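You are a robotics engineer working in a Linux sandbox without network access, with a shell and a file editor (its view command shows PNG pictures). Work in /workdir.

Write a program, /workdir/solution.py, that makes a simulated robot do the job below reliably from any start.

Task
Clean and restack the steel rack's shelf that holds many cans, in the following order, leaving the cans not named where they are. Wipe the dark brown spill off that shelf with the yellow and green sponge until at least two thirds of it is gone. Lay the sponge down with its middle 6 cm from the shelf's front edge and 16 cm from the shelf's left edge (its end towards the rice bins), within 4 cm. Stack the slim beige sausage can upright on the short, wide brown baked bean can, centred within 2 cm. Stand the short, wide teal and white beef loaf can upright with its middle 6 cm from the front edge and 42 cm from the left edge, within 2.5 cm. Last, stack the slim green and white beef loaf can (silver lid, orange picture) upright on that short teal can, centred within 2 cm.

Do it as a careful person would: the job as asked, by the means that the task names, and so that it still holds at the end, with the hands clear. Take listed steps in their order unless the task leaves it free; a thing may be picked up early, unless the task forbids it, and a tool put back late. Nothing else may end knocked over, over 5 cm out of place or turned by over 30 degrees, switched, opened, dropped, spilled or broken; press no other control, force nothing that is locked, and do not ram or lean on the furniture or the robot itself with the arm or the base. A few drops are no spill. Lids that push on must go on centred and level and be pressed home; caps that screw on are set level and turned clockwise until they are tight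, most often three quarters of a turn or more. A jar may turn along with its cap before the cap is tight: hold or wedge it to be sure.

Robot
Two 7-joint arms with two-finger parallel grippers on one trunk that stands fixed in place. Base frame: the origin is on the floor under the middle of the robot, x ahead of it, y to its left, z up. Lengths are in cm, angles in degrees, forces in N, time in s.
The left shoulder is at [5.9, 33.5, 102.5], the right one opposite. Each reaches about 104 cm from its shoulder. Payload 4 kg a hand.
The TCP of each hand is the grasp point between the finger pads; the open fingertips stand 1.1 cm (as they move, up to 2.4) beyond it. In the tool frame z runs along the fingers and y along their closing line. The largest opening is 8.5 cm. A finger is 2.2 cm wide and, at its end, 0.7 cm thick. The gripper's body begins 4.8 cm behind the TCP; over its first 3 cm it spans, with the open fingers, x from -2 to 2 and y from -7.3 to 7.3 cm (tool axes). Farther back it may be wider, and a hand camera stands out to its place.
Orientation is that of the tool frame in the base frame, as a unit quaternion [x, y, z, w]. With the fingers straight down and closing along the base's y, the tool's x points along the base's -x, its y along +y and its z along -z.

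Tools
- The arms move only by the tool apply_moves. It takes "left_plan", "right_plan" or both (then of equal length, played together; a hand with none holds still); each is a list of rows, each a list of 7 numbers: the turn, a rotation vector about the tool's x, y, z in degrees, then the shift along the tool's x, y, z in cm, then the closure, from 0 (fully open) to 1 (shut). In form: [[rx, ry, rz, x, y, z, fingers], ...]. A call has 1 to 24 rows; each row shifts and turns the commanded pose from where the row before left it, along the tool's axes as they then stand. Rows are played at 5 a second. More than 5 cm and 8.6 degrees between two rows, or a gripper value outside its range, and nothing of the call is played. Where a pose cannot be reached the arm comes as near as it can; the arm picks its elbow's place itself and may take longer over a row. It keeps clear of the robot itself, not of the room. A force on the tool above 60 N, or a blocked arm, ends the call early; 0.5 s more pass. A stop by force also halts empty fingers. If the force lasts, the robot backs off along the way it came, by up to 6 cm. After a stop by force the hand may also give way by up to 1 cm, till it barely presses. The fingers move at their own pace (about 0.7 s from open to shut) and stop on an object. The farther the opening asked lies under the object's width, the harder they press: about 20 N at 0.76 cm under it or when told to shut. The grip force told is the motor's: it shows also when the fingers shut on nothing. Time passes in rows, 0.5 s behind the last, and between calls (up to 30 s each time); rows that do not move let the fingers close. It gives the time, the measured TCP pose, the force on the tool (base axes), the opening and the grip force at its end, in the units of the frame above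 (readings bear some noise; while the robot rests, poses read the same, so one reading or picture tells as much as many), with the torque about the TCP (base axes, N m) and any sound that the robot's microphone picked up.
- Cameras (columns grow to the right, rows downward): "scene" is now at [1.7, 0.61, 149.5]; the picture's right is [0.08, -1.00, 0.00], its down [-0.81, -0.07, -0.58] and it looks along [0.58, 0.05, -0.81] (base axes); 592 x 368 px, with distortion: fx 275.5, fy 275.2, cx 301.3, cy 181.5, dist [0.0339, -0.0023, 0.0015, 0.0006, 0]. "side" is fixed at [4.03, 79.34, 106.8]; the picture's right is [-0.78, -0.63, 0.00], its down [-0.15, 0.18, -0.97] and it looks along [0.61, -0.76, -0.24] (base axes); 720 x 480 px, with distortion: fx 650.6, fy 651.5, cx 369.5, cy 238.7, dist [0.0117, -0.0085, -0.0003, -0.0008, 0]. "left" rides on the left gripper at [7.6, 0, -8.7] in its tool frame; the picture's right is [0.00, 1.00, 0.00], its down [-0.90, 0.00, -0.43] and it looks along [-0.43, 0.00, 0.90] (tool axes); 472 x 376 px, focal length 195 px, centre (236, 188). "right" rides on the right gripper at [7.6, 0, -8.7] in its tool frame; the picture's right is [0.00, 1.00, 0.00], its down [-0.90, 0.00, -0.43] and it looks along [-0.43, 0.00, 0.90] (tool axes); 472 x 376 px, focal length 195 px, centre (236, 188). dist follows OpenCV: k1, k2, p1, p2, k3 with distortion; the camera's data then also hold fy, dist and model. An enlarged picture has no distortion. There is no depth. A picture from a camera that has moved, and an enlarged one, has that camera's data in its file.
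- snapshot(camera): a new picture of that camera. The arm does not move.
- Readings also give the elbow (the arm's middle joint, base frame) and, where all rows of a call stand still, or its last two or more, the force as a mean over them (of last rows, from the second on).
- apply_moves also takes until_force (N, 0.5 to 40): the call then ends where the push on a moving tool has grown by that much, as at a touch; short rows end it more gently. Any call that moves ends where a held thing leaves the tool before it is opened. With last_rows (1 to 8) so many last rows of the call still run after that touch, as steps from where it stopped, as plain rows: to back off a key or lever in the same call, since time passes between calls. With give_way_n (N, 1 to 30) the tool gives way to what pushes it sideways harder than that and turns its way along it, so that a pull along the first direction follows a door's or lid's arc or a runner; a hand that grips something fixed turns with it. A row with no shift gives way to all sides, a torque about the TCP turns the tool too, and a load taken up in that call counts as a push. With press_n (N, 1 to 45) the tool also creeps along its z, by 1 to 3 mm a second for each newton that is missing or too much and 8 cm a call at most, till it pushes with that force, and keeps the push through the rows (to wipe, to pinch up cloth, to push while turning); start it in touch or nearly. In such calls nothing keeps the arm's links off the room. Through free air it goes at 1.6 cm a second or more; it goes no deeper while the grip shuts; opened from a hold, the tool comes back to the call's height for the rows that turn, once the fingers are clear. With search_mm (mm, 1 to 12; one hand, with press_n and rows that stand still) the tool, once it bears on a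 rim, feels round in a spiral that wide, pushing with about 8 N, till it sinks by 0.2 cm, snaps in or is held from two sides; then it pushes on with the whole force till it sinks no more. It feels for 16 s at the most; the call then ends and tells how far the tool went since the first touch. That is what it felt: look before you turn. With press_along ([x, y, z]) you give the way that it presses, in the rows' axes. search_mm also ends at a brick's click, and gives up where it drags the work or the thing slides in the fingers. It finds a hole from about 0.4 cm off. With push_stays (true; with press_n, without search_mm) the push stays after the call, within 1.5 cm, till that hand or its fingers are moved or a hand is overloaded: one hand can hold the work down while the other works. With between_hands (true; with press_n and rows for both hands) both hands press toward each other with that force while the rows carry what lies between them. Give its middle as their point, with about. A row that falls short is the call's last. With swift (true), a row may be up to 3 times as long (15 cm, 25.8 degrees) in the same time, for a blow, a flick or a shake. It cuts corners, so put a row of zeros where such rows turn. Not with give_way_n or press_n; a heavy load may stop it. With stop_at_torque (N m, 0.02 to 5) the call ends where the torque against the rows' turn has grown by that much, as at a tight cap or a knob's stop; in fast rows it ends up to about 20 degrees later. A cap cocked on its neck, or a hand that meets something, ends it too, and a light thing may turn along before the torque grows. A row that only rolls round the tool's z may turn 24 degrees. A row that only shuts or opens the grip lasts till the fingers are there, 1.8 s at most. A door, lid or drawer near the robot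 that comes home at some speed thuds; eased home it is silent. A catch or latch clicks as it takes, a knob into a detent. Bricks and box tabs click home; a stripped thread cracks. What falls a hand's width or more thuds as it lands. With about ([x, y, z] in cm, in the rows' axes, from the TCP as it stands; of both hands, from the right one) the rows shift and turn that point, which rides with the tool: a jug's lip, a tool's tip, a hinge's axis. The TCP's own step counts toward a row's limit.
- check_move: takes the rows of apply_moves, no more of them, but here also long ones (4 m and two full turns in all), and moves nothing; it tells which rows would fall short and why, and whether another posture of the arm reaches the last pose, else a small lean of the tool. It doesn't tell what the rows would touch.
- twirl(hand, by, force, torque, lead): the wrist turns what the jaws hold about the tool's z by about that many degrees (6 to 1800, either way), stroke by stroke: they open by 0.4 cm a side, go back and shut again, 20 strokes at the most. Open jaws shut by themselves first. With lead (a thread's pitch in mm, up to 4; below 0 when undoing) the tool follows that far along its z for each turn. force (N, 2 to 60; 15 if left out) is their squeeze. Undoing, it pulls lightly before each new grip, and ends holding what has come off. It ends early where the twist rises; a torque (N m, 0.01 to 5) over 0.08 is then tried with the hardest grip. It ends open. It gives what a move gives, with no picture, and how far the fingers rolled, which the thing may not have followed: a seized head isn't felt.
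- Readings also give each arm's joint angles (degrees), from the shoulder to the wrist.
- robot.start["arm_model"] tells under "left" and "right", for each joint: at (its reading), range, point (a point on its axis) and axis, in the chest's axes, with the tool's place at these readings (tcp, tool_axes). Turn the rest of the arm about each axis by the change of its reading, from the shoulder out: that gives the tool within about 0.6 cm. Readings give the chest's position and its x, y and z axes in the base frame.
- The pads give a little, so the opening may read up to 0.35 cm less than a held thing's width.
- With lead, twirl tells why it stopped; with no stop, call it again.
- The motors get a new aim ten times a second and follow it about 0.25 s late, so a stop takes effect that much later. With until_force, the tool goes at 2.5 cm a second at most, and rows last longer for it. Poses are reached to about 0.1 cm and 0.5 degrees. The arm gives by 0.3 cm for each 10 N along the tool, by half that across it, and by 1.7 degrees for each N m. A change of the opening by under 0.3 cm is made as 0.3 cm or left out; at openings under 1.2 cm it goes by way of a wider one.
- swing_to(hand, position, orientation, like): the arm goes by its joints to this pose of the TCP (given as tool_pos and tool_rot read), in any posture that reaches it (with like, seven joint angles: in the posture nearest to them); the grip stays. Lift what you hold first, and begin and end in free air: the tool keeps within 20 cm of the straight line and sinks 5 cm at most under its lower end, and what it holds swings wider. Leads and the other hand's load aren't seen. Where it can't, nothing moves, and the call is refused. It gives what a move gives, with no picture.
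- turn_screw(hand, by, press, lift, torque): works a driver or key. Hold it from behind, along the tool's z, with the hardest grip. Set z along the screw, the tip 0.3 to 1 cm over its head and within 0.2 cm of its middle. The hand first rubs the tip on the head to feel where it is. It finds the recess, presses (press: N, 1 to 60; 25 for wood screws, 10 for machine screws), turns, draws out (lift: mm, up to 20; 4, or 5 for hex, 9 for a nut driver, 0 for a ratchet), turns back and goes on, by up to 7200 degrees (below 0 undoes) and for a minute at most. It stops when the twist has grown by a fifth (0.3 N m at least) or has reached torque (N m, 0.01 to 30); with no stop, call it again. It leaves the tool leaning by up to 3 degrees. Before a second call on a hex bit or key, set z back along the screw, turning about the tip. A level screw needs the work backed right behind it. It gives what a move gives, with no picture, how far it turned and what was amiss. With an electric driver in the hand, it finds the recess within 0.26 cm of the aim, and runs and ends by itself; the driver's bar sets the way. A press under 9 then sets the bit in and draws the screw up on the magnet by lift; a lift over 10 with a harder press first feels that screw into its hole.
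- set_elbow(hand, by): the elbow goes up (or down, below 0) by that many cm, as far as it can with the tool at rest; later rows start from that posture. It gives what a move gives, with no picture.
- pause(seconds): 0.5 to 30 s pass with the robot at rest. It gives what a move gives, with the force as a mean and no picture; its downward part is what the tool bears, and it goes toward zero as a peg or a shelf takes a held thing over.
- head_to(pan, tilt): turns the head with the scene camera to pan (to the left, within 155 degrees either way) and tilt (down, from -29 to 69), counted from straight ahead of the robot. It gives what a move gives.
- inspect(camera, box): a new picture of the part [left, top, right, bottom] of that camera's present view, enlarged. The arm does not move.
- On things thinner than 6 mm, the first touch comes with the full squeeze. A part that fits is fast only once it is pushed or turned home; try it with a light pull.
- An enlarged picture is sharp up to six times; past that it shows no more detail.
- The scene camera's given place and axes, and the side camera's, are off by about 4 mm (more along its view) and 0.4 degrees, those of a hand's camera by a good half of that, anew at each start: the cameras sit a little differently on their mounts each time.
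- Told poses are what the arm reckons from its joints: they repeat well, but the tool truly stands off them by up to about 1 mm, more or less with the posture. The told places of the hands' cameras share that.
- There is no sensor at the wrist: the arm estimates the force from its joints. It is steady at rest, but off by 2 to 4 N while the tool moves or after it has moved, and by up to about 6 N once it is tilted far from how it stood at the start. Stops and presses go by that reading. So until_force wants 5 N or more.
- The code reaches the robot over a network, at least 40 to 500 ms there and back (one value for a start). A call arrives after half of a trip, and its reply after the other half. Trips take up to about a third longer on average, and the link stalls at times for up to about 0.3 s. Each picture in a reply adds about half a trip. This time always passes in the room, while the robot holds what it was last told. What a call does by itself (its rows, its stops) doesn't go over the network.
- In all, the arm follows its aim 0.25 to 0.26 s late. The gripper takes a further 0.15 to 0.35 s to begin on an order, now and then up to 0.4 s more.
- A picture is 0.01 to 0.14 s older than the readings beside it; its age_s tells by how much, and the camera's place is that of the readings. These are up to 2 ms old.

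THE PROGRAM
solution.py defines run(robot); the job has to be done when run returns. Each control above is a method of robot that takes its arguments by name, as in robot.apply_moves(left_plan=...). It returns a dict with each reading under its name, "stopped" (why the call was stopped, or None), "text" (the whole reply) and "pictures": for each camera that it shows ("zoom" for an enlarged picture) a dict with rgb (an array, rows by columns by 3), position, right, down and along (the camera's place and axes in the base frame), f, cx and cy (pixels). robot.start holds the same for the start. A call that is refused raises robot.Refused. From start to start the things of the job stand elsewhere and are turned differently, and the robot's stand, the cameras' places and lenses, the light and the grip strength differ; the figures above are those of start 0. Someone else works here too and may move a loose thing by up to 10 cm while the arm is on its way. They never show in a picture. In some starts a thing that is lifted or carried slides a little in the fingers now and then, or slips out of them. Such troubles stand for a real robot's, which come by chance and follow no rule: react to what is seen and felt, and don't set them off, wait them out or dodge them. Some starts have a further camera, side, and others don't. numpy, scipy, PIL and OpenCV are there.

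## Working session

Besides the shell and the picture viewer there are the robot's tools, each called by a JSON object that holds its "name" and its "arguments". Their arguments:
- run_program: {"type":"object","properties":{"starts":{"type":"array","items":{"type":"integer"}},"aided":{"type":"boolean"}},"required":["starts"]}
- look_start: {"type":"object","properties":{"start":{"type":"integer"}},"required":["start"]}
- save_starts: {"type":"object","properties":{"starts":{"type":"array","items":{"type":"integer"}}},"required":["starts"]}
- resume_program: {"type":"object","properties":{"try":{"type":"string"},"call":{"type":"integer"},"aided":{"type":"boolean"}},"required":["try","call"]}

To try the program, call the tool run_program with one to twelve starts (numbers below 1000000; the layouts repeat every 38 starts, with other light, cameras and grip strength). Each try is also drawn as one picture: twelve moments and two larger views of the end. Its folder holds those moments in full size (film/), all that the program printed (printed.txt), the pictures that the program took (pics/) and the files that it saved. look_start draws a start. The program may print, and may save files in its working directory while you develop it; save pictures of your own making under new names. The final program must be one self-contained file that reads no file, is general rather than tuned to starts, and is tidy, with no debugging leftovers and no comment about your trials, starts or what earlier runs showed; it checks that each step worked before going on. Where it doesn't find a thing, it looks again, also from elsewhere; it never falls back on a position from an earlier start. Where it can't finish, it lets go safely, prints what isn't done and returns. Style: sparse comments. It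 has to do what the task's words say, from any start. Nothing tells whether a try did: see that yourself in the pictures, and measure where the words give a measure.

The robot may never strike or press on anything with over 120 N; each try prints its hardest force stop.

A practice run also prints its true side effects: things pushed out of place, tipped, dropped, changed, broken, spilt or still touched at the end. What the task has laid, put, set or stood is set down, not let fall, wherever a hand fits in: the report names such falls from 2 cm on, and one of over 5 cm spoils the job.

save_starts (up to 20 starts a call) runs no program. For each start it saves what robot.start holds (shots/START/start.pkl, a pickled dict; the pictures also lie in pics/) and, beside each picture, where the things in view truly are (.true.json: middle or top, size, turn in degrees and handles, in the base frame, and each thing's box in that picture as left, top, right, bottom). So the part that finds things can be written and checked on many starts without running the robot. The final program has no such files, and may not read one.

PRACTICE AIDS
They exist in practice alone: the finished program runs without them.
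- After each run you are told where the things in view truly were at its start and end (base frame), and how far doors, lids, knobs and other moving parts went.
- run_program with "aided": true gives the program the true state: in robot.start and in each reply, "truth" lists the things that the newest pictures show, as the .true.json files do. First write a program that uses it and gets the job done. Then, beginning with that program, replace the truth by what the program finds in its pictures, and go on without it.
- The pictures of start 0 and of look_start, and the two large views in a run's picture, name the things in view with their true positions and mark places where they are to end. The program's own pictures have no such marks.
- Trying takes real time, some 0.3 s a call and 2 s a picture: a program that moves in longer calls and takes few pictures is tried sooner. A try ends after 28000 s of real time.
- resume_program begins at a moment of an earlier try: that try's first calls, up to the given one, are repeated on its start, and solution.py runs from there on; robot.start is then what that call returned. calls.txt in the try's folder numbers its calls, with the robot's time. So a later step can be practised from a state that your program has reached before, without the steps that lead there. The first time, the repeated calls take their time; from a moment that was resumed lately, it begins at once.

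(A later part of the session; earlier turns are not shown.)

```bash
cd /workdir && cat src/p30_cans.py src/p35_sponge.py
```

```text
SLIM, WIDE, FLAT = (2.7, 8.8), (3.45, 7.65), (2.8, 5.8)
CAN_SIZES = {SAUSAGE: SLIM, GREEN: SLIM, BEANS: (3.4, 7.5), TEAL: (3.5, 7.8)}
CAN_MATCH, HELD_MATCH, SPONGE_MATCH = 0.40, 0.33, 0.6
LIKENESS = {SAUSAGE: 0.15, GREEN: 0.06, BEANS: 0.25, TEAL: 0.12}


def can_edges(view, middles, axes, size, blur):
    """Sum of the edge matches along the outlines of cans, and the count of outline points that show."""
    radius, height = size
    middles, axes = middles[:, None], np.broadcast_to(axes, middles.shape)[:, None]
    to_eye = view.eye - middles
    rise = (to_eye * axes).sum(-1, keepdims=True)
    flat = to_eye - rise * axes
    front, cosine = unit(flat), np.minimum(radius / (np.linalg.norm(flat, axis=-1, keepdims=True) + 1e-6), 1)
    side = np.cross(axes, front)
    end = np.where(rise >= 0, 1, -1) * axes * (height / 2 - 0.08)
    parts = []
    for centre, angles in ((middles + end, np.arange(-171, 180, 18)), (middles - end, np.linspace(-68, 68, 9))):
        cos, sin = np.cos(np.radians(angles))[:, None], np.sin(np.radians(angles))[:, None]
        facing = (cos > cosine) | (np.abs(rise) > height / 2)
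        parts.append((centre + (radius - 0.06) * (cos * front + sin * side), cos * side - sin * front, facing))
    for sign in (-1, 1):
        flank = (radius - 0.13) * (cosine * front + sign * np.sqrt(1 - cosine ** 2) * side)
        points = middles + flank + axes * height * np.linspace(-0.4, 0.4, 6)[:, None]
        parts.append((points, np.broadcast_to(axes, points.shape), np.ones((*points.shape[:2], 1), bool)))
    points, tangents, facing = (np.concatenate(part, 1) for part in zip(*parts))
    match, shown = view.edges(points, tangents, blur)
    return (np.maximum(match, -0.15) * facing[..., 0]).sum(1), (shown & facing[..., 0]).sum(1)


def can_match(views, middles, size, axes=UP, blur=0):
    sums, counts = np.sum([can_edges(view, middles, axes, size, blur) for view in views], 0)
    return sums / np.maximum(counts + 3, 24)


def share_seen(view, can, farthest=58):
    near = np.linalg.norm(view.eye - can.middle) < farthest
    return near * can_edges(view, can.middle[None], can.axis, can.size, 0)[1][0] / 41


def seen_twice(views, can):
    return sum(share_seen(view, can) > 0.35 for view in views) >= 2


def label_points(view, can):
    """Points on the side of a can that faces the camera, in rows from its foot to its top."""
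    side = unit(np.cross(can.axis, view.eye - can.middle))
    angles = np.radians(np.linspace(-58, 58, 19))[:, None]
    ring = can.radius * (np.cos(angles) * np.cross(side, can.axis) + np.sin(angles) * side)
    return can.middle + ring + can.axis * can.height * np.linspace(-0.42, 0.42, 15)[:, None, None]


def bare_share(views, can):
    """How much of the lower part of a supposed can is just bare shelf."""
    bare = count = 0
    for view in views:
        points = label_points(view, can)[:5]
        hue, saturation, value = view.colours(points)
        shown = view.sees(points)
        bare += (shown & between(hue, 12, 48) & between(saturation, 0.1, 0.36) & between(value, 0.6, 1.45)).sum()
        count += shown.sum()
    return bare / (count + 10)


def rate_can(views, can):
    can.match = can_match(views, can.middle[None], can.size, can.axis)[0] - 0.4 * max(bare_share(views, can) - 0.5, 0)
    return can


def fit_standing(views, middle, size, step=0.4):
    def score(rows):
        return can_match(views, np.column_stack([rows, np.full(len(rows), middle[2])]), size)

    return rate_can(views, Can(np.array([*climb(score, middle[:2], (step, step), 3)[0], middle[2]]), *size))


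def refit_standing(views, can):
    nudges = np.arange(-1.2, 1.21, 0.15)
    middles = can.middle + np.dstack(np.meshgrid(nudges, nudges, 0)).reshape(-1, 3)
    return fit_standing(views, middles[np.argmax(can_match(views, middles, can.size, blur=0.8))], can.size, 0.1)


def standing_candidates(views, feet, size, count):
    """The best fits of a can of that size on a grid of foot points."""
    middles = feet + UP * size[1] / 2
    scores = can_match(views, middles.reshape(-1, 3), size, blur=1.5).reshape(feet.shape[:2]).astype(np.float32)
    peaks = (scores >= cv2.dilate(scores, np.ones((3, 3)))) & (scores > 0.1)
    return [fit_standing(views, middle, size) for middle in middles[peaks][np.argsort(-scores[peaks])[:count]]]


def track_cans(views, shelf, known):
    """The cans after a look from several places: those that show, and known ones whose places are hidden."""
    def hide(cans):
        for view in views:
            view.hide_behind(cans)

    found = []
    for can in known:
        hide([other for other in known if other is not can])
        fit = refit_standing(views, can) if seen_twice(views, can) else None
        if fit is None or fit.match > CAN_MATCH:
            can.middle = (fit or can).middle
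            found.append(can)
    hide(found)
    candidates = [can for size, count in ((SLIM, 45), (WIDE, 20), (FLAT, 10))
                  for can in standing_candidates(views, shelf.grid(0.6), size, count)]
    while True:
        candidates = [rate_can(views, can) for can in candidates
                      if seen_twice(views, can) and not any(map(can.overlaps, found))]
        best = max(candidates, key=lambda can: can.match, default=None)
        if best is None or best.match < CAN_MATCH:
            return found
        found.append(refit_standing(views, best))
        hide(found)


def read_label(view, can):
    """Add to the can's counts of label points that speak for each name."""
    points = label_points(view, can)
    hue, saturation, value = view.colours(points)
    shown = view.sees(points)
    green = between(hue, 65, 150) & (saturation > 0.3)
    orange = between(hue, 5, 28) & (saturation > 0.55) & (value > 1)
    black_foot = (value < 0.6) & ~(green & (saturation > 0.45)) & (np.arange(len(points)) < 5)[:, None]
    votes = {SAUSAGE: between(hue, 26, 50) & between(saturation, 0.3, 0.65) & (value > 1),
             GREEN: 1.0 * green + 0.5 * orange - 2.0 * black_foot,
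             BEANS: between(hue, 10, 45) & (saturation > 0.45),
             TEAL: between(hue, 120, 200) & (saturation > 0.15),
             "points": shown}
    can.label.update({name: float((vote * shown).sum()) for name, vote in votes.items()})


def likeness(can, name):
    return can.label[name] / (can.label["points"] + 20) * (abs(can.height - CAN_SIZES[name][1]) < 0.5)


def fit_held(views, can, pose):
    """Where a held can is now: it may have slid along the pads or swung about the line between them."""
    ahead = np.cross(can.axis, pose.R[:, 1])

    def placed(rows):
        turns = Rotation.from_rotvec(np.radians(rows[:, 2:]) * pose.R[:, 1])
        tops = can.top + rows[:, :1] * can.axis + rows[:, 1:2] * ahead
        axes = turns.apply(can.axis)
        return tops - axes * can.height / 2, axes

    def score(rows, blur=1.0):
        middles, axes = placed(rows)
        return can_match(views, middles, can.size, axes, blur) - np.linalg.norm(rows * (0.02, 0.03, 0.003), axis=1)

    rows = np.array(list(itertools.product(np.arange(-4, 1.1, 0.25), np.arange(-2.5, 2.6, 0.25), range(-30, 31, 6))))
    fits = [climb(score, rows[i], (0.12, 0.12, 2), 2) for i in np.argsort(-score(rows, 2.0))[:6]]
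    row, match = max(fits, key=lambda fit: fit[1])
    middles, axes = placed(row[None])
    return replace(can, middle=middles[0], axis=axes[0], match=match)


def sponge_faces():
    """Points on the sponge's top and sides, their outward directions and whether they are green."""
    half = np.array(SPONGE_SIZE) / 2
    spots = [(x, y, 1, 0, 0, 1) for x in np.linspace(-0.98, 0.98, 20) for y in np.linspace(-0.97, 0.97, 14)]
    for side, z in itertools.product((-1, 1), (-0.9, -0.6, -0.3, 0, 0.3, 0.75)):
        spots += [(x, side, z, 0, side, 0) for x in np.linspace(-0.97, 0.97, 16)]
        spots += [(side, y, z, side, 0, 0) for y in np.linspace(-0.95, 0.95, 11)]
    spots = np.array(spots)
    return spots[:, :3] * half, spots[:, 3:], spots[:, 2] > 0.5


def sponge_colours(view, points):
    hue, saturation, value = view.colours(points)
    return (between(hue, 105, 165) & (saturation > 0.13) & between(value, 0.3, 1.4),
            between(hue, 36, 62) & (saturation > 0.42) & (value > 0.5))


def sponge_match(views, rows, faces):
    """For sponges given as (x, y, yaw): the share of their faces in view that has the right colour."""
    turns = Rotation.from_euler("z", rows[:, 2:], degrees=True).as_matrix().transpose(0, 2, 1)
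    middles = np.column_stack([rows[:, :2], np.full(len(rows), SHELF_HEIGHT + SPONGE_SIZE[2] / 2)])
    points, outward = middles[:, None] + faces[0] @ turns, faces[1] @ turns
    right = count = 0
    for view in views:
        weights = np.maximum((unit(view.eye - points) * outward).sum(-1), 0) * view.sees(points)
        right += (weights * np.where(faces[2], *sponge_colours(view, points))).sum(1)
        count += weights.sum(1)
    return right / np.maximum(count + 0.01 * len(faces[0]), 0.2 * len(faces[0]))


def find_sponge(views, shelf):
    tops = shelf.grid(1.0) + UP * SPONGE_SIZE[2]
    greenness = sum(cv2.blur(1.0 * (sponge_colours(view, tops)[0] & view.sees(tops)), (5, 5)) for view in views)
    places = tops.reshape(-1, 3)[np.argsort(-greenness.ravel())[:120]]
    rows = np.array([(x, y, yaw) for x, y, _ in places for yaw in range(-90, 90, 15)])
    faces = sponge_faces()
    coarse = sponge_match(views, rows, [part[::5] for part in faces])
    fits = [climb(lambda batch: sponge_match(views, batch, faces), rows[i], (0.5, 0.5, 6), 3)
            for i in np.argsort(-coarse)[:4]]
    (x, y, yaw), match = max(fits, key=lambda fit: fit[1])
    return Block(np.array([x, y, SHELF_HEIGHT + SPONGE_SIZE[2] / 2]), yaw), match


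SPILL_CELL = 0.25


def stains(views, shelf, things):
    """The cells of the shelf's grid that look stained, and those that show at all."""
    cells = shelf.grid(SPILL_CELL)
    free = np.all([thing.distance(cells) > 0.6 for thing in things], 0)
    stained = shown = 0
    for view in views:
        hue, saturation, value = view.colours(cells)
        seen = view.sees(cells) & free
        bare = cv2.blur(1.0 * seen * np.clip(value, 0.7, 1.4), (71, 71)) / (cv2.blur(1.0 * seen, (71, 71)) + 1e-6)
        brown, glossy = (hue < 40) & (saturation > 0.42), (hue < 14) | (hue > 280)
        stained += seen & between(value / (bare + 1e-6), 0.25, 0.88) & (brown | glossy)
        shown += seen
    mask = ((stained > 0) & (2 * stained >= shown)).astype(np.uint8)
    mask = cv2.morphologyEx(cv2.medianBlur(mask, 3), cv2.MORPH_OPEN, np.ones((4, 4), np.uint8))
    return mask > 0, shown > 0


def find_spill(views, shelf, things):
    """The cells of the largest stain, or None."""
    mask = cv2.morphologyEx(stains(views, shelf, things)[0].astype(np.uint8), cv2.MORPH_CLOSE, np.ones((5, 5)))
    count, labels, stats, _ = cv2.connectedComponentsWithStats(mask)
    areas = stats[1:, cv2.CC_STAT_AREA] * SPILL_CELL ** 2
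    return labels == 1 + np.argmax(areas) if count > 1 and areas.max() > 8 else None
```

```bash
cd /workdir && cat src/p40_arm.py src/p45_space.py src/p50_mover.py
```

```text
class Pose(namedtuple("Pose", "p R")):
    """A place of the TCP and the tool's axes, as columns."""

    @staticmethod
    def aimed(position, heading, pitch):
        """Fingers along the heading and pitched down, camera on top."""
        ahead, dip = level(heading), np.radians(pitch)
        z = ahead * np.cos(dip) - UP * np.sin(dip)
        x = ahead * np.sin(dip) + UP * np.cos(dip)
        return Pose(np.array(position, float), np.column_stack([x, level(heading - 90), z]))

    @staticmethod
    def from_wrist(wrist, heading, pitch):
        pose = Pose.aimed(wrist, heading, pitch)
        return pose.shifted(HAND_LENGTH * pose.R[:, 2])

    @property
    def heading(self):
        return float(np.degrees(np.arctan2(self.R[0, 1], -self.R[1, 1])))

    @property
    def pitch(self):
        return float(np.degrees(np.arctan2(-self.R[2, 2], self.R[2, 0])))

    @property
    def wrist(self):
        return self.p - HAND_LENGTH * self.R[:, 2]

    def shifted(self, shift):
        return Pose(self.p + shift, self.R)

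    def turned(self, rotation, about):
        return Pose(about + rotation @ (self.p - about), rotation @ self.R)

    def backed(self, back, lift=0.0):
        return self.shifted(lift * UP - back * level(self.heading))

    def place(self, points):
        return self.p + np.asarray(points) @ self.R.T

    def place_balls(self, balls):
        return np.column_stack([self.place(balls[:, :3]), balls[:, 3]])

    def near(self, other, distance, angle):
        return all(np.less(self.gap(other), (distance, angle)))

    def gap(self, other):
        cosine = (np.trace(self.R.T @ other.R) - 1) / 2
        return np.linalg.norm(other.p - self.p), np.degrees(np.arccos(np.clip(cosine, -1, 1)))

    def towards(self, other, shares):
        twist = Rotation.from_matrix(self.R.T @ other.R).as_rotvec()
        turns = Rotation.from_rotvec(np.outer(shares, twist)).as_matrix()
        return [Pose(self.p + share * (other.p - self.p), self.R @ turn) for share, turn in zip(shares, turns)]


def sweep(waypoints, step, turn):
    """Poses along the waypoints, without the first."""
    poses = []
    for a, b in zip(waypoints, waypoints[1:]):
        distance, angle = a.gap(b)
        count = int(max(distance / step, angle / turn)) + 1
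        poses += a.towards(b, np.arange(1, count + 1) / count)
    return poses


FULL_OPENING = 8.5
HAND_LENGTH = 31.0
# Within these angles the wrist stays bent upwards and does not flip.
EASY_JOINTS = np.array([(-100, 5, -100, 14, -130, -113, -165), (120, 110, 100, 141, 130, 25, 165)])
FOLDED_JOINTS = np.array([0.0, 12, 0, 126, 0, 42, 0])


def fingertip(opening):
    return float(np.interp(opening, (0, 3.4, 5.9, 7.25, 8.5), (2.4, 2.25, 1.85, 1.5, 1.1)))


def hand_balls(opening):
    """The hand as rows of (x, y, z, radius) in the tool frame."""
    tip, half = fingertip(opening), opening / 2
    balls = [(0, 0, z, 4.0) for z in (-13, -15.5, -18, -21, -24)]
    balls += [(0, 0, -28, 5.2), (0, 0, -HAND_LENGTH, 5.2), (0, 0, -6.9, 2.1), (5.6, 0, -15.2, 1.9)]
    for side in (-1, 1):
        balls += [(x, side * (half + 0.65), tip - z, 0.65) for x in (-0.55, 0.55) for z in (0.55, 1.5, 2.4, 3.3)]
        balls += [(0, side * y, z, 1.35) for y, z in np.linspace((half + 1.85, tip - 5), (5.4, -8.7), 4)]
        balls += [(x, side * y, z, 0.8) for x in (-1.2, 1.2) for y, z in ((1, -5.6), (half / 2 + 1, tip - 6.4))]
        balls += [(-4.4, side * 0.8, z, 1.45) for z in (-9.1, -11.3)]
        balls += [(0, side * (half + 1.3), tip - 4.6, 1.3), (0, side * 2.3, -8, 2.1), (side * 2.6, 0, -10.8, 1.3),
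                  (8.1, side, -10.1, 2.2), (5.6, side * 3, -15.2, 1.9)]
    return np.array(balls, float)


class Stopped(Failed):
    """A move ended before its goal."""


class Arm:
    """One arm: its kinematics, its latest readings and its moves."""

    def __init__(self, robot, side):
        self.robot, self.side, self.reply = robot, side, robot.start
        self.sign = 1 if side == "left" else -1
        self.asked_opening = FULL_OPENING
        self.held = self.held_from = None
        model = robot.start["arm_model"][side]
        chest, axes = np.array(robot.start["chest position"]), np.array(robot.start["chest axes"])
        self.zero, self.limits = np.array(model["at"]), np.array(model["range"])
        self.pivots = np.array(model["point"]) @ axes + chest
        self.axles = unit(np.array(model["axis"]) @ axes)
        self.rest = Pose(np.array(model["tcp"]) @ axes + chest, (np.array(model["tool_axes"]) @ axes).T)
        self.shoulder = self.pivots[1]
        camera = View(robot.start["pictures"][side])
        self.lens, self.lens_axes = (camera.eye - self.pose.p) @ self.pose.R, camera.axes @ self.pose.R

    def reading(self, name):
        return np.array(self.reply[f"{self.side}_{name}"], float)

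    @property
    def pose(self):
        return Pose(self.reading("tool_pos"), Rotation.from_quat(self.reading("tool_rot")).as_matrix())

    @property
    def joints(self):
        return self.reading("joint angles")

    @property
    def opening(self):
        return float(self.reading("opening"))

    @property
    def cargo(self):
        return self.held and self.held.carried(self.held_from, self.pose)

    def hold(self, thing):
        self.held, self.held_from = thing, self.pose

    def bearing(self, point):
        return float(np.degrees(np.arctan2(*(point - self.shoulder)[1::-1])))

    def forward(self, joints):
        turns = Rotation.from_rotvec(self.axles * np.radians(joints - self.zero)[:, None]).as_matrix()
        rotation, shift, pivots, axles = np.eye(3), np.zeros(3), [], []
        for turn, pivot, axle in zip(turns, self.pivots, self.axles):
            pivots.append(rotation @ pivot + shift)
            axles.append(rotation @ axle)
            rotation = rotation @ turn
            shift = pivots[-1] - rotation @ pivot
        return Pose(rotation @ self.rest.p + shift, rotation @ self.rest.R), np.array(pivots), np.array(axles)

    def follow(self, joints, poses, swivels=None):
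        """Last joint angles and link balls of the least motion through the poses; None if out of reach.

        With swivels, the third joint is held at those angles instead."""
        links, joints = [], joints.copy()
        low = np.minimum(np.maximum(self.limits[:, 0] + 1.5, EASY_JOINTS[0]), joints - 0.5)
        high = np.maximum(np.minimum(self.limits[:, 1] - 1.5, EASY_JOINTS[1]), joints + 0.5)
        now, pivots, axles = self.forward(joints)
        for index, pose in enumerate(poses):
            if swivels is not None:
                joints[2] = swivels[index]
                now, pivots, axles = self.forward(joints)
            for _ in range(7):
                spin = pose.R @ now.R.T
                error = np.r_[pose.p - now.p, 15 * (spin - spin.T)[(2, 0, 1), (1, 2, 0)]]
                if error @ error < 0.02:
                    break
                jacobian = np.vstack([np.cross(axles, now.p - pivots).T, 30 * axles.T])
                jacobian[:, 2] *= swivels is None
                joints += np.degrees(jacobian.T @ np.linalg.solve(jacobian @ jacobian.T + np.eye(6), error))
                now, pivots, axles = self.forward(joints)
            else:
                return None
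            if (joints < low).any() or (joints > high).any():
                return None
            links.append(self.link_balls(pivots))
        return joints, np.vstack(links)

    @staticmethod
    def link_balls(pivots):
        centres = np.vstack([np.linspace(pivots[5], pivots[3], 8), np.linspace(pivots[3], pivots[1], 8)[1:4]])
        return np.column_stack([centres, np.linspace(4.8, 6.2, len(centres))])

    def balls(self):
        """The arm as it stands, in the base frame."""
        return np.vstack([self.pose.place_balls(hand_balls(self.opening)),
                          self.link_balls(self.forward(self.joints)[1])])

    def play(self, rows, **options):
        closure = float(np.clip(1 - self.asked_opening / FULL_OPENING, 0, 1))
        rows = [[*map(float, row), closure] for row in rows]
        for first in range(0, len(rows), 24):
            self.reply = self.robot.apply_moves(**{f"{self.side}_plan": rows[first:first + 24]}, **options)
            if self.reply["stopped"]:
                break
        return self.reply["stopped"]

    @staticmethod
    def rows(waypoints, speed):
        poses = waypoints[:1] + sweep(waypoints, speed / 5, np.clip(speed / 2, 3, 8))
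        return [[*Rotation.from_matrix(a.R.T @ b.R).as_rotvec(degrees=True), *(a.R.T @ (b.p - a.p))]
                for a, b in zip(poses, poses[1:])]

    def move(self, *waypoints, speed=15.0, within=0.6, **options):
        """Go through the waypoints at that many cm a second and make sure of arriving."""
        for _ in range(3):
            stopped = self.play(self.rows([self.pose, *waypoints], speed), **options)
            if stopped:
                raise Stopped(stopped)
            waypoints, speed = waypoints[-1:], min(speed, 5.0)
            distance, angle = self.pose.gap(waypoints[0])
            if distance < within and angle < 2.5:
                return
            if distance > 2.5:
                break
        if distance > 0.8 or angle > 4:
            raise Stopped(f"the {self.side} arm fell {distance:.1f} cm short")

    def swing(self, joints):
        pose = self.forward(joints)[0]
        self.reply = self.robot.swing_to(hand=self.side, position=pose.p.tolist(), like=joints.tolist(),
                                         orientation=Rotation.from_matrix(pose.R).as_quat().tolist())
        if self.reply["stopped"]:
            raise Stopped(self.reply["stopped"])

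    def raise_elbow(self, joints):
        rise = self.forward(joints)[1][3, 2] - self.forward(self.joints)[1][3, 2]
        if rise > 0.5:
            self.reply = self.robot.set_elbow(hand=self.side, by=float(2 * rise))

    def touch_down(self, distance):
        """Sink until the held thing is borne, about that far down; an early touch has to be felt twice."""
        height = self.pose.p[2] - distance
        for force in (6.0, 7.0, 7.0):
            before = self.pose.p[2]
            if not self.play(self.rows([self.pose, self.pose.shifted((height - 1.2 - before) * UP)], 1.0),
                             until_force=force):
                return False
            if self.pose.p[2] < height + 0.4 or (force > 6 and before - self.pose.p[2] < 0.6):
                break
        return self.grips(self.held)

    def grips(self, thing):
        if isinstance(thing, Block):
            return self.opening > 3 and self.reading("grip_force") > 2
        return abs(self.opening - 2 * thing.radius) < 0.7

    def set_opening(self, opening):
        self.asked_opening = opening
        self.play([[0] * 6] * 2)

    def wait(self, seconds=0.5):
        self.reply = self.robot.pause(seconds=seconds)


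def rack_boxes():
    """The rack and the furniture beside it as (low, high) corners in the shelf's axes, with margins."""
    boxes = [((-0.3, 0, -BEAM - 60), (SHELF_DEPTH, SHELF_WIDTH, 0.2)),
             ((SHELF_DEPTH, -20, -70), (60, 120, 100)),
             ((-90, -80, -70), (40, 0, 11)),
             ((-1, SHELF_WIDTH, -70), (40, 130, 60)),
             ((-90, SHELF_WIDTH + 8, -70), (0, 160, 20))]
    boxes += [((-1.2, 0, top - BEAM - 0.4), (SHELF_DEPTH, SHELF_WIDTH, top + 1.5))
              for top in (SHELF_PITCH, 2 * SHELF_PITCH)]
    boxes += [((depth - 1.3, across - 1, -70), (depth + POST + 1, across + POST + 1, 100))
              for depth in (0, SHELF_DEPTH - POST) for across in (0, SHELF_WIDTH - POST)]
    return np.array(boxes, float)


class Space:
    """The room that one arm has, with a given opening and load, among the given things."""

    BOXES = rack_boxes()

    def __init__(self, arm, shelf, things, opening, load=(), other=None, margin=0.0):
        self.arm, self.shelf, self.things, self.margin = arm, shelf, things, margin
        self.hand = np.array([*hand_balls(opening), *load])
        self.loaded = len(load) > 0
        column = [(*arm.shoulder[:2], z, 6.0) for z in range(78, 106, 5)]
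        neck = [(-6, 0, z, 7.0) for z in range(80, 156, 8)]
        self.robot = np.array([*column, *neck, *(other.balls() + (0, 0, 0, 2.5) if other else ())])

    def room(self, centres, radii):
        """Clearance of each group of balls; the shelf's own top counts only when it is nearly touched."""
        local = self.shelf.local(centres)
        gaps = [(box_distance(local, low, high) - radii).min(-1) - self.margin for low, high in self.BOXES]
        gaps[0] = 5 * gaps[0]
        gaps += [(thing.distance(centres) - radii).min(-1) - 0.2 for thing in self.things]
        flat, reach = centres.reshape(-1, 3), self.robot[:, 3] + 8
        near = self.robot[box_distance(self.robot[:, :3], flat.min(0), flat.max(0)) < reach]
        if len(near):
            between = (cdist(flat, near[:, :3]) - near[:, 3]).min(1).reshape(centres.shape[:-1])
            gaps.append((between - radii).min(-1))
        return np.min(gaps, 0)

    def clearance(self, poses):
        return self.room(np.array([pose.place(self.hand[:, :3]) for pose in poses]), self.hand[:, 3])

    def within_reach(self, pose, spare=0.0):
        return 26.8 + spare < np.linalg.norm(pose.wrist - self.arm.shoulder) < 72 - spare

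    def passable(self, joints, waypoints):
        """The joint angles at the end if the way is free and in reach, else None."""
        if not all(map(self.within_reach, waypoints[1:])):
            return None
        gaps = self.clearance(waypoints[:1] + sweep(waypoints, 1.2, 3.5))
        if gaps.min() < min(0, gaps[0] - 0.1):
            return None
        followed = self.arm.follow(joints, sweep(waypoints, 3, 6))
        if followed is None or self.room(followed[1][:, :3], followed[1][:, 3]) < -self.margin:
            return None
        return followed[0]

    def elbow_up(self, joints, pose):
        """The joint angles once the elbow has been raised as far as there is room."""
        for share in (0.0, 0.3, 0.6):
            followed = self.arm.follow(joints, [pose] * 12, np.linspace(1, share, 13)[1:] * joints[2])
            if followed is not None and self.room(followed[1][:, :3], followed[1][:, 3]) > 0.5 - self.margin:
                return followed[0]
        return joints

    def arc(self, start, goal):
        """Poses between start and goal that take the wrist round the shoulder and turn the hand about it."""
        arm = self.arm
        ends = [(arm.bearing(pose.wrist), apart(pose.wrist, arm.shoulder), pose.wrist[2] - arm.shoulder[2],
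                 pose.heading, pose.pitch) for pose in (start, goal)]
        count = int(np.abs(np.subtract(*ends)).max() / 22) + 3
        return [Pose.from_wrist(arm.shoulder + reach * level(bearing) + rise * UP, heading, pitch)
                for bearing, reach, rise, heading, pitch in np.linspace(*ends, count)[1:-1]]

    def detours(self, start, goal, tries):
        def drawn_out(pose, depth, height):
            now = self.shelf.local(pose.p)
            return Pose(self.shelf.point(min(now[0], depth), now[1], max(now[2], height)), pose.R)

        if max(abs(start.heading), abs(goal.heading)) < 80:
            yield []
            middle = start.towards(goal, [0.5])[0]
            upper = self.shelf.local([start.p, goal.p])[:, 2].max()
            for depth, height in ((30, upper), (8, upper), (5, upper), (2.5, 0), (30, 13), (5, 13), (0, 0), (-3, 0),
                                  (-6, 13)):
                first, mid, last = (drawn_out(pose, depth, height) for pose in (start, middle, goal))
                yield from ([mid], [first], [last], [first, last])
        yield self.arc(start, goal)
        sign = self.arm.sign
        for back, inward, (rise, pitch) in itertools.product((0, 5), (10, 25, 40, 52), ((-2, 28), (2, 40))):
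            tucked = Pose.from_wrist(self.arm.shoulder + 28.2 * level(-sign * inward) + rise * UP, sign * 40, pitch)
            first, last = (pose.backed(back * (abs(pose.heading) < 80), back / 2) for pose in (start, goal))
            yield [first, *self.arc(first, tucked), tucked, *self.arc(tucked, last), last]
        random = np.random.default_rng(0)
        for _ in range(tries):
            moved, turned = start.towards(goal, random.uniform(0, 1, 2))
            share = random.uniform(0, 1)
            angles = turned.heading + random.normal(0, 15), np.clip(turned.pitch + random.normal(0, 12), 8, 60)
            if share < 0.3:
                yield [Pose.aimed(moved.p + random.normal((-2, 0, 2), (5, 7, 4)), *angles)]
            else:
                wrist = start.wrist + random.uniform(0, 1) * (goal.wrist - start.wrist)
                via = Pose.from_wrist(wrist + random.normal((-2, 0, 0), 6), *angles)
                yield [*self.arc(start, via), via, *self.arc(via, goal)]

    def route(self, joints, start, goal, tries=150):
        """Waypoints from start to goal and the joint angles there, or None."""
        if not self.within_reach(goal) or self.clearance([goal])[0] < 0:
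            return None
        ways = self.detours(start, goal, tries)
        if self.loaded:
            # A load stays over the shelf if it can, in case it slips.
            ways = sorted(ways, key=lambda via: any(self.shelf.local(pose.p)[0] < 2 for pose in via))
        for via in ways:
            if via and self.clearance(via).min() < 0:
                continue
            end = self.passable(joints, [start, *via, goal])
            if end is not None:
                return [*via, goal], end
        return None


class Mover:
    """Brings the two arms to and around the shelf."""

    def __init__(self, robot):
        self.robot = robot
        self.left, self.right = self.arms = Arm(robot, "left"), Arm(robot, "right")
        self.shelf, self.cans, self.sponge = None, [], None

    def other(self, arm):
        return self.right if arm is self.left else self.left

    def things(self, without=None):
        return [thing for thing in (*self.cans, self.sponge) if thing and thing is not without]

    def space(self, arm):
        """The room that an empty hand has as things stand; an unseen shelf counts as full."""
        if self.cans:
            return Space(arm, self.shelf, self.things(), arm.opening, other=self.other(arm))
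        unseen = Block(self.shelf.point(SHELF_DEPTH / 2, SHELF_WIDTH / 2, 5), self.shelf.yaw,
                       (SHELF_DEPTH, SHELF_WIDTH, 10))
        return Space(arm, self.shelf, [unseen], arm.opening, other=self.other(arm), margin=2.0)

    def workspace(self, arm, opening, without=None, load=()):
        """The room that an arm has once the other one has made way."""
        return Space(arm, self.shelf, self.things(without), opening, load)

    def draw_back(self, arm):
        """Take a hanging hand back in front of its shoulder."""
        home = arm.forward(FOLDED_JOINTS)[0].p
        arm.move(Pose(np.array([*home[:2], arm.pose.p[2]]), arm.pose.R), Pose(home, arm.pose.R), speed=20)

    def unfold(self, arm):
        """Roll the camera to the top, then raise the hand in the arm's own plane, short of the rack."""
        ahead = self.shelf.point(-7, SHELF_WIDTH / 2)[0] - arm.shoulder[0]
        inward = max(np.degrees(np.arccos(min(ahead / 55, 1))), 15)
        position = arm.pivots[0] + 55 * level(-arm.sign * inward)
        arm.swing(FOLDED_JOINTS + (inward, 0, 0, 0, 0, 0, 0))
        arm.move(Pose.aimed((*position[:2], SHELF_HEIGHT + 13), -arm.sign * inward, 30), speed=20)

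    def park(self, arm):
        """Turn the hand outwards, away from the rack and from the other arm."""
        goal = Pose.from_wrist(arm.shoulder + (29, -arm.sign * 3, 6), arm.sign * 88, 14)
        route = self.space(arm).route(arm.joints, arm.pose, goal, tries=1500)
        if route is None:
            raise Failed(f"no free way for the {arm.side} arm")
        self.drive(arm, route[0])

    def drive(self, arm, waypoints):
        """Take a planned way and raise the elbow at its end."""
        if not arm.pose.near(waypoints[-1], 0.3, 1.5):
            arm.move(*waypoints, speed=18)
            arm.raise_elbow(self.space(arm).elbow_up(arm.joints, arm.pose))

    def viewpoints(self, arm, targets, deepest):
        """Poses from which the hand camera sees the target points, the best first."""
        centre = targets.mean(0)
        across = 4 * round(self.shelf.local(centre)[1] / 4)
        grid = itertools.product([depth for depth in (-13, -9, -5.5, -2, 2) if depth <= deepest],
                                 across + np.arange(-32, 33, 4), (10, 13), range(-60, 61, 12), (18, 26, 35))
        poses = [Pose.aimed(self.shelf.point(*place), heading, pitch) for *place, heading, pitch in grid]
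        space = self.space(arm)
        poses = [pose for pose in poses if space.within_reach(pose, 1.0)]
        places, turns = np.array([pose.p for pose in poses]), np.array([pose.R for pose in poses])
        eyes = places + turns @ arm.lens
        seen = (targets - eyes[:, None]) @ turns @ arm.lens_axes.T
        x, y = (seen[..., k] / np.maximum(seen[..., 2], 0.1) for k in (0, 1))
        outside = np.maximum(np.maximum(np.abs(x) - 1.1, np.maximum(-0.9 - y, y - 0.15)), 0).max(1)
        rays = eyes[:, None, None] + (targets - eyes[:, None])[:, :, None] * np.linspace(0.4, 0.95, 8)[:, None]
        blocked = np.zeros(seen.shape[:2], bool)
        for thing in self.things():
            if apart(thing.middle, centre) > 2.5:
                blocked |= (thing.distance(rays) < 0).any(2)
        twist = np.array([abs(pose.heading - 0.7 * arm.bearing(pose.p)) for pose in poses])
        cost = (8 * outside + 3 * blocked.mean(1) + 0.05 * np.abs(np.linalg.norm(eyes - centre, axis=1) - 24)
                + 0.5 * np.abs(x.mean(1)) + (twist / 75) ** 2 + 0.005 * np.linalg.norm(places - arm.pose.p, axis=1))
        for index in np.argsort(cost - [0.5 * arm.pose.near(pose, 1, 3) for pose in poses]):
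            if outside[index] < 0.4 and space.clearance([poses[index]])[0] > 0.8:
                yield poses[index]

    def face(self, arm, targets, keep_off=None, deepest=2, unlike=()):
        """Point the hand camera at the targets; tells whether it could.

        The arm stays clear of the keep_off balls, and the camera away from where it was for the unlike views."""
        space = self.space(arm)

        def clear(balls):
            return keep_off is None or (cdist(balls[:, :3], keep_off[:, :3])
                                        - balls[:, 3:] - keep_off[:, 3]).min() > 4

        poses = (pose for pose in self.viewpoints(arm, targets, deepest)
                 if all(apart(pose.place(arm.lens), view.eye) > 7 for view in unlike)
                 and clear(pose.place_balls(space.hand)))
        for pose in itertools.islice(poses, 40):
            route = space.route(arm.joints, arm.pose, pose, tries=15)
            if route and clear(arm.link_balls(arm.forward(space.elbow_up(route[1], pose))[1])):
                self.drive(arm, route[0])
                return True
        return False

    def make_way(self, arm, waypoints, spot):
        """Take the other arm out of this one's way, if possible to where it can watch the spot."""
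        poses, hand = sweep([arm.pose, *waypoints], 3, 6), hand_balls(FULL_OPENING)
        followed = arm.follow(arm.joints, poses)
        needed = np.vstack([pose.place_balls(hand) for pose in poses] + ([followed[1]] if followed else []))
        foot = np.array([*spot[:2], SHELF_HEIGHT])
        targets = np.array([foot + 5 * level(heading) for heading in range(0, 360, 60)] + [spot + 10 * UP])
        if not self.face(self.other(arm), targets, needed):
            self.park(self.other(arm))
```

```bash
cd /workdir && cat src/p55_transfer.py src/p60_watch.py
```

```text
# The hand takes the approach and looks, then goes through the moves; the later poses and the spot
# tell where it will work after that.
Plan = namedtuple("Plan", "opening approach moves later spot")
Landing = namedtuple("Landing", "carry down away spot")

LIFT, STACKING_LIFTS = 1.8, (3.0, 2.2, 1.4)
SPONGE_GRIP, TWIST_OPENING = 4.4, 3.4


def awkwardness(arm, pose, room):
    return 1.5 * np.exp(-room / 0.6) + ((pose.heading - 0.7 * arm.bearing(pose.p)) / 70) ** 2


def loaded_space(mover, arm, pose, held, without=None, headway=0.0):
    """The room for a hand that holds a thing and keeps that much headway over the cans."""
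    points = (held.outline() - pose.p) @ pose.R
    opening, slack = (SPONGE_GRIP, 0.6) if isinstance(held, Block) else (2 * held.radius, 0.3)
    space = mover.workspace(arm, opening, without, np.column_stack([points, np.full(len(points), slack)]))
    space.things = [replace(thing, height=thing.height + 2 * headway) if isinstance(thing, Can) else thing
                    for thing in space.things]
    return space


def plan_landing(mover, arm, joints, start, held, spots, without=None):
    """How to bring a thing, held as it is at start, upright onto the first of the spots that can be had."""
    tilt = np.cross(held.axis, UP)
    righting = turn_about(unit(tilt), np.degrees(np.arctan2(np.linalg.norm(tilt), held.axis[2])))
    empty = mover.workspace(arm, FULL_OPENING, without)
    retreats = [(6, 5), (1, 5)] if isinstance(held, Block) else [(held.radius + 5, 0), (held.radius + 2.5, 2)]
    for spot, lift in itertools.product(spots, STACKING_LIFTS if spots[0][2] > SHELF_HEIGHT + 1 else [LIFT]):
        loaded = loaded_space(mover, arm, start, held, without, lift - 0.8 if lift != LIFT else 0.0)
        there, found = start.turned(righting, held.foot).shifted(spot - held.foot), []
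        for turn in range(-120, 121, 8):
            down = there.turned(turn_about(UP, turn), spot)
            away = next(filter(empty.within_reach, (down.backed(*retreat) for retreat in retreats)), None)
            if away and empty.within_reach(down) and loaded.clearance([down.shifted(lift * UP)])[0] > 0:
                room = empty.clearance([down, away]).min()
                if room > 0:
                    cost = awkwardness(arm, down, room) + abs(turn) / 300 - apart(away.p, down.p) / 15
                    found.append((cost, down, away))
        for _, down, away in sorted(found, key=lambda entry: entry[0])[:4]:
            route = loaded.route(joints, start, down.shifted(lift * UP), tries=20)
            if route and empty.passable(route[1], [down, away]) is not None:
                return Landing(route[0], down, away, spot)
    return None


def reachable(mover, arm, thing, choices, limit=60):
    """Of the choices (cost, opening, standoff, moves), those that the arm can carry out, the best first.

    Each comes as (opening, approach, moves, last joint angles)."""
    def cost(choice):
        return choice[0] + 0.15 * (not arm.pose.near(choice[2], 1.5, 4))

    for _, opening, standoff, moves in sorted(choices, key=cost)[:limit]:
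        route = mover.workspace(arm, opening).route(arm.joints, arm.pose, standoff, tries=15)
        if route:
            space = mover.workspace(arm, opening, thing)
            joints = space.passable(space.elbow_up(route[1], standoff), [standoff, *moves])
            if joints is not None:
                yield opening, route[0], moves, joints


def side_grasps(mover, arm, can):
    for opening in {FULL_OPENING, min(2 * can.radius + 1.8, FULL_OPENING)}:
        space = mover.workspace(arm, opening, can)
        for heading, pitch, below in itertools.product(range(-66, 67, 6), (13, 20, 27, 35), (4.3, 3.5, 2.7, 1.9)):
            grasp = Pose.aimed(can.top - below * UP, heading, pitch)
            standoff = next(filter(space.within_reach, (grasp.backed(8, 2), grasp.backed(5.5, 3))), None)
            if standoff is None or not space.within_reach(grasp):
                continue
            if (can.distance(grasp.place(space.hand[:, :3])) - space.hand[:, 3]).min() < 0.35:
                continue
            room = space.clearance(standoff.towards(grasp, np.linspace(0, 1, 5))).min()
            if room > 0:
                cost = awkwardness(arm, grasp, room) + pitch / 50 - 0.2 * below - 0.2 * opening
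                yield cost, opening, standoff, [grasp]


def plan_can(mover, arm, can, spots):
    tried = Counter()
    for opening, approach, moves, joints in reachable(mover, arm, can, side_grasps(mover, arm, can)):
        lifted = moves[-1].shifted(LIFT * UP)
        kind = round(lifted.pitch), round(lifted.p[2], 1)
        tried[kind] += 1
        if tried[kind] <= 2 and len(tried) <= 4:
            landing = plan_landing(mover, arm, joints, lifted, can.carried(moves[-1], lifted), spots, can)
            if landing:
                return Plan(opening, approach, moves, [*landing.carry, landing.down, landing.away], landing.spot)
    return None


def tips_at(point, heading, pitch, opening):
    """The pose that puts the lowest edge of the fingertips at the point."""
    pose = Pose.aimed(point, heading, pitch)
    return pose.shifted(-pose.R @ (-1.1, 0, fingertip(opening)))


def sponge_standoff(space, pose, lift):
    poses = (pose.backed(back, lift) for back in (6, 3))
    return next((pose for pose in poses if space.within_reach(pose, 0.3) and space.clearance([pose])[0] > 0), None)


def sponge_grasps(mover, arm, sponge):
    """Ways to take the sponge across its width."""
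    space = mover.workspace(arm, FULL_OPENING, mover.sponge)
    for skew, pitch, ahead in itertools.product((0, -5, 5, -10, 10), (45, 38, 32), (0.6, -0.8)):
        heading = half_turn(sponge.yaw + skew)
        grasp = tips_at(sponge.foot + ahead * level(heading) + 0.7 * UP, heading, pitch, SPONGE_GRIP)
        standoff, moves = sponge_standoff(space, grasp, 5), [grasp.backed(1, 2.8), grasp]
        if abs(heading) < 70 and standoff and space.within_reach(moves[0], 0.5):
            room = space.clearance(moves).min()
            if room > 0.2:
                yield (awkwardness(arm, grasp, room) + (skew / 14) ** 2 - pitch / 60 - ahead / 5,
                       FULL_OPENING, standoff, moves)


def sponge_shifts(mover, arm, sponge):
    """Slides along the sponge's length and turns after them that make it easier to take, the best first."""
    space, found = mover.workspace(arm, TWIST_OPENING, sponge), []

    def room(middle, turns):
        return space.room(np.array([Block(middle + 3 * UP, sponge.yaw + turn).outline() for turn in turns]), 0).min()

    for slide, turn in itertools.product((0, -3, 3, -6, 6, -9, 9), (0, -30, 30, -45, 45, -60, 60)):
        there = Block(sponge.middle + slide * level(sponge.yaw), sponge.yaw + turn)
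        depths = mover.shelf.local([sponge.middle, there.middle])[:, 0]
        free = room(there.middle, np.linspace(0, 1.1 * turn, 4))
        if (not (slide or turn) or depths[1] < min(3.0, depths[0] - 1) or free < -0.3
                or room((sponge.middle + there.middle) / 2, [0]) < min(0, room(sponge.middle, [0]))):
            continue
        ease = min((choice[0] for choice in sponge_grasps(mover, arm, there)),
                   default=8 - min(room(there.middle, range(0, 180, 30)), 3))
        found.append((ease + abs(slide) / 8 + abs(turn) / 90 + np.exp(-free / 0.6) + (half_turn(there.yaw) / 60) ** 2,
                      there.middle - sponge.middle, turn))
    return [entry[1:] for entry in sorted(found, key=lambda entry: entry[0])]


def sponge_twists(mover, arm, sponge, slide, turn):
    """Ways to slide and turn the sponge under the pressing fingertips; it lags behind them."""
    space = mover.workspace(arm, TWIST_OPENING, sponge)
    touch = sponge.foot + (SPONGE_SIZE[2] - 0.7) * UP + (0 if turn else 2 * unit(slide))
    for heading, pitch in itertools.product(range(-66, 67, 6), (50, 42, 35)):
        press = tips_at(touch, heading, pitch, TWIST_OPENING)
        turned = [press.shifted(slide).turned(turn_about(UP, angle), sponge.middle + slide)
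                  for angle in np.linspace(0, turn + 10 * np.sign(turn), 4)]
        standoff = sponge_standoff(space, press, 3)
        moves = [press.shifted(2 * UP), press, *turned, turned[-1].shifted(3 * UP)]
        if standoff and abs(turned[-1].heading) < 70 and all(map(space.within_reach, moves)):
            room = space.clearance(moves).min()
            if room > 0.2:
                yield (awkwardness(arm, press, room) + awkwardness(arm, turned[-1], room) - pitch / 60,
                       TWIST_OPENING, standoff, moves)


def plan_sponge(mover, arm, sponge, spot):
    """A plan to take the sponge or, where the hand does not fit round it, to turn it first."""
    for opening, approach, moves, _ in reachable(mover, arm, sponge, sponge_grasps(mover, arm, sponge)):
        return Plan(opening, approach, moves, [], spot)
    for slide, turn in sponge_shifts(mover, arm, sponge):
        twists = sponge_twists(mover, arm, sponge, slide, turn)
        for opening, approach, moves, _ in reachable(mover, arm, sponge, twists, 8):
            return Plan(opening, approach, moves, [], spot)
    return None


def plan_strokes(mover, arm, stained):
    """The way to the start of a stroke along the shelf over the stained points, and the stroke's end."""
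    shelf, held, found = mover.shelf, arm.cargo, []
    space = loaded_space(mover, arm, arm.pose, held)
    depths, spans = shelf.local(stained)[:, :2].T
    stations = np.arange(spans.min() - 4, spans.max() + 4.5, 1.0)
    for yaw, shift in itertools.product(range(-40, 41, 10), (0, -1, 1, -2.5, 2.5)):
        turned = arm.pose.turned(turn_about(UP, half_turn(shelf.yaw + yaw - held.yaw)), held.foot)
        depth = max((depths.min() + depths.max()) / 2 + shift, 3.5)
        poses = [turned.shifted(foot - held.foot) for foot in shelf.point(depth, stations, LIFT)]
        free = (space.clearance(poses) > 0.3) & [space.within_reach(pose, 0.5) for pose in poses]
        for is_free, run in itertools.groupby(zip(free, poses), key=lambda pair: pair[0]):
            run = [pose for _, pose in run]
            if is_free and len(run) > 5:
                reached = [held.carried(arm.pose, pose).distance(stained + (LIFT + 1) * UP) < -0.5 for pose in run]
                cost = (abs(yaw) / 300 + abs(shift) / 40 + awkwardness(arm, run[0], 9) / 10
                        - np.any(reached, 0).mean() - len(run) / 100)
                found.append((cost, *sorted((run[0], run[-1]), key=lambda pose: apart(pose.p, arm.pose.p))))
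    for _, first, last in sorted(found, key=lambda entry: entry[0])[:12]:
        route = space.route(arm.joints, arm.pose, first, tries=60)
        if route and space.passable(route[1], [first, last]) is not None:
            return route[0], last
    return None


class Watcher(Mover):
    """Keeps track of the shelf and of what is on it."""

    def view(self, pic, with_cargo=True):
        cargo = [arm.cargo for arm in self.arms if arm.held and with_cargo]
        view = View(pic, np.vstack([arm.balls() for arm in self.arms]), cargo)
        view.hide_behind(self.things())
        view.balance(self.shelf)
        return view

    def hand_view(self, arm, with_cargo=True):
        return self.view(self.robot.snapshot(camera=arm.side)["pictures"][arm.side], with_cargo)

    def head_view(self):
        return self.view(self.robot.snapshot(camera="scene")["pictures"]["scene"])

    def locate_shelf(self):
        views = [View(self.robot.start["pictures"]["scene"])]
        for pan, tilt in ((0, 44), (15, 54), (-15, 36)):
            self.robot.head_to(pan=pan, tilt=tilt)
            views.append(View(self.robot.snapshot(camera="scene")["pictures"]["scene"]))
            self.shelf, match = find_shelf(views[-2:])
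            if match > 0.22:
                return
        raise Failed("the rack was not found")

    def scan(self, arm, middles, deepest):
        """Pictures, each from another place, of the stretches of shelf round these distances from its left edge."""
        views = []
        for middle in middles:
            span = np.clip((middle - 14, middle + 14), 0, SHELF_WIDTH)
            targets = np.vstack([self.shelf.point(0, span), self.shelf.point(26, span, 9)])
            if self.face(arm, targets, deepest=deepest, unlike=views):
                views.append(self.hand_view(arm))
        return views

    def survey(self):
        self.locate_shelf()
        for arm in self.arms:
            self.draw_back(arm)
        self.unfold(self.right)
        views = self.scan(self.right, (52, 68, 80), -5)
        self.park(self.right)
        self.unfold(self.left)
        views += self.scan(self.left, (40, 24, 12), -5)
        self.shelf = refine_shelf(views, self.shelf)
        self.take_stock(views)
        return views

    def take_stock(self, views):
        self.cans = track_cans(views, self.shelf, self.cans)
        for view in views:
            view.balance(self.shelf)
            for can in self.cans:
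                read_label(view, can)
        for name, size in CAN_SIZES.items():
            best = max((can for can in self.cans if not can.name), key=lambda can: likeness(can, name), default=None)
            if best and not self.known(name) and likeness(best, name) > LIKENESS[name]:
                best.name, (best.radius, best.height) = name, size
                best.middle[2] = SHELF_HEIGHT + best.height / 2
        self.check_sponge(views)

    def check_sponge(self, views):
        """Note where the sponge lies; tells whether it is still known."""
        def plain(sponge):
            around = sponge.middle + UP + np.array([r * level(a) for r in (2, 4, 5.5) for a in range(0, 360, 30)])
            return np.any([view.sees(around) for view in views if apart(view.eye, sponge.middle) < 38], 0).mean() > 0.85

        if not any(isinstance(arm.held, Block) for arm in self.arms):
            sponge, match = find_sponge(views, self.shelf)
            if match > SPONGE_MATCH and (plain(sponge) or not self.sponge or plain(self.sponge)):
                self.sponge = sponge
            elif self.sponge and plain(self.sponge):
                self.sponge = None
                return False
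        return True

    def glance(self, arm):
        """Compare one picture with what is known; gives the things that are no longer where they were."""
        view, gone, sponge = self.hand_view(arm), [], self.sponge
        for can in self.cans:
            view.hide_behind(self.things(can))
            if share_seen(view, can, 36) > 0.6:
                fit = refit_standing([view], can)
                if fit.match < (CAN_MATCH if can.name else 0.7 * CAN_MATCH):
                    gone.append(can)
                elif can.name and share_seen(view, can, 24):
                    can.middle = fit.middle
        view.hide_behind(self.cans)
        return gone if self.check_sponge([view]) else gone + [sponge]

    def search(self, point):
        """Look from several places at the part of the shelf round a point."""
        across = np.clip(self.shelf.local(point)[1], 14, SHELF_WIDTH - 14)
        arms = sorted((arm for arm in self.arms if not arm.held), key=lambda arm: -arm.sign * point[1])
        middles = across + np.array([-9, 0, 9]) * arms[0].sign
        views = self.scan(arms[0], middles, 2)
        if len(views) < 3 and len(arms) > 1:
            self.park(arms[1])
            views = self.scan(arms[0], middles, 2)
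        if views:
            self.take_stock(views)
        return views

    def all_as_known(self, arm):
        """Look with one hand and search for what has been moved; tells whether nothing had."""
        gone = self.glance(arm)
        if gone:
            self.search(gone[0].middle)
        return not gone

    def known(self, name):
        return next((thing for thing in self.things() if thing.name == name), None)

    def find(self, name):
        for across in (None, 18, 46, 74):
            if across:
                self.search(self.shelf.point(0, across))
            if self.known(name):
                return self.known(name)
        raise Failed(f"the {name} was not found")

    def forget(self, thing):
        self.cans = [can for can in self.cans if can is not thing]
        self.sponge = None if thing is self.sponge else self.sponge

    def remember(self, thing):
        if isinstance(thing, Block):
            self.sponge = thing
        else:
            self.cans.append(thing)
```

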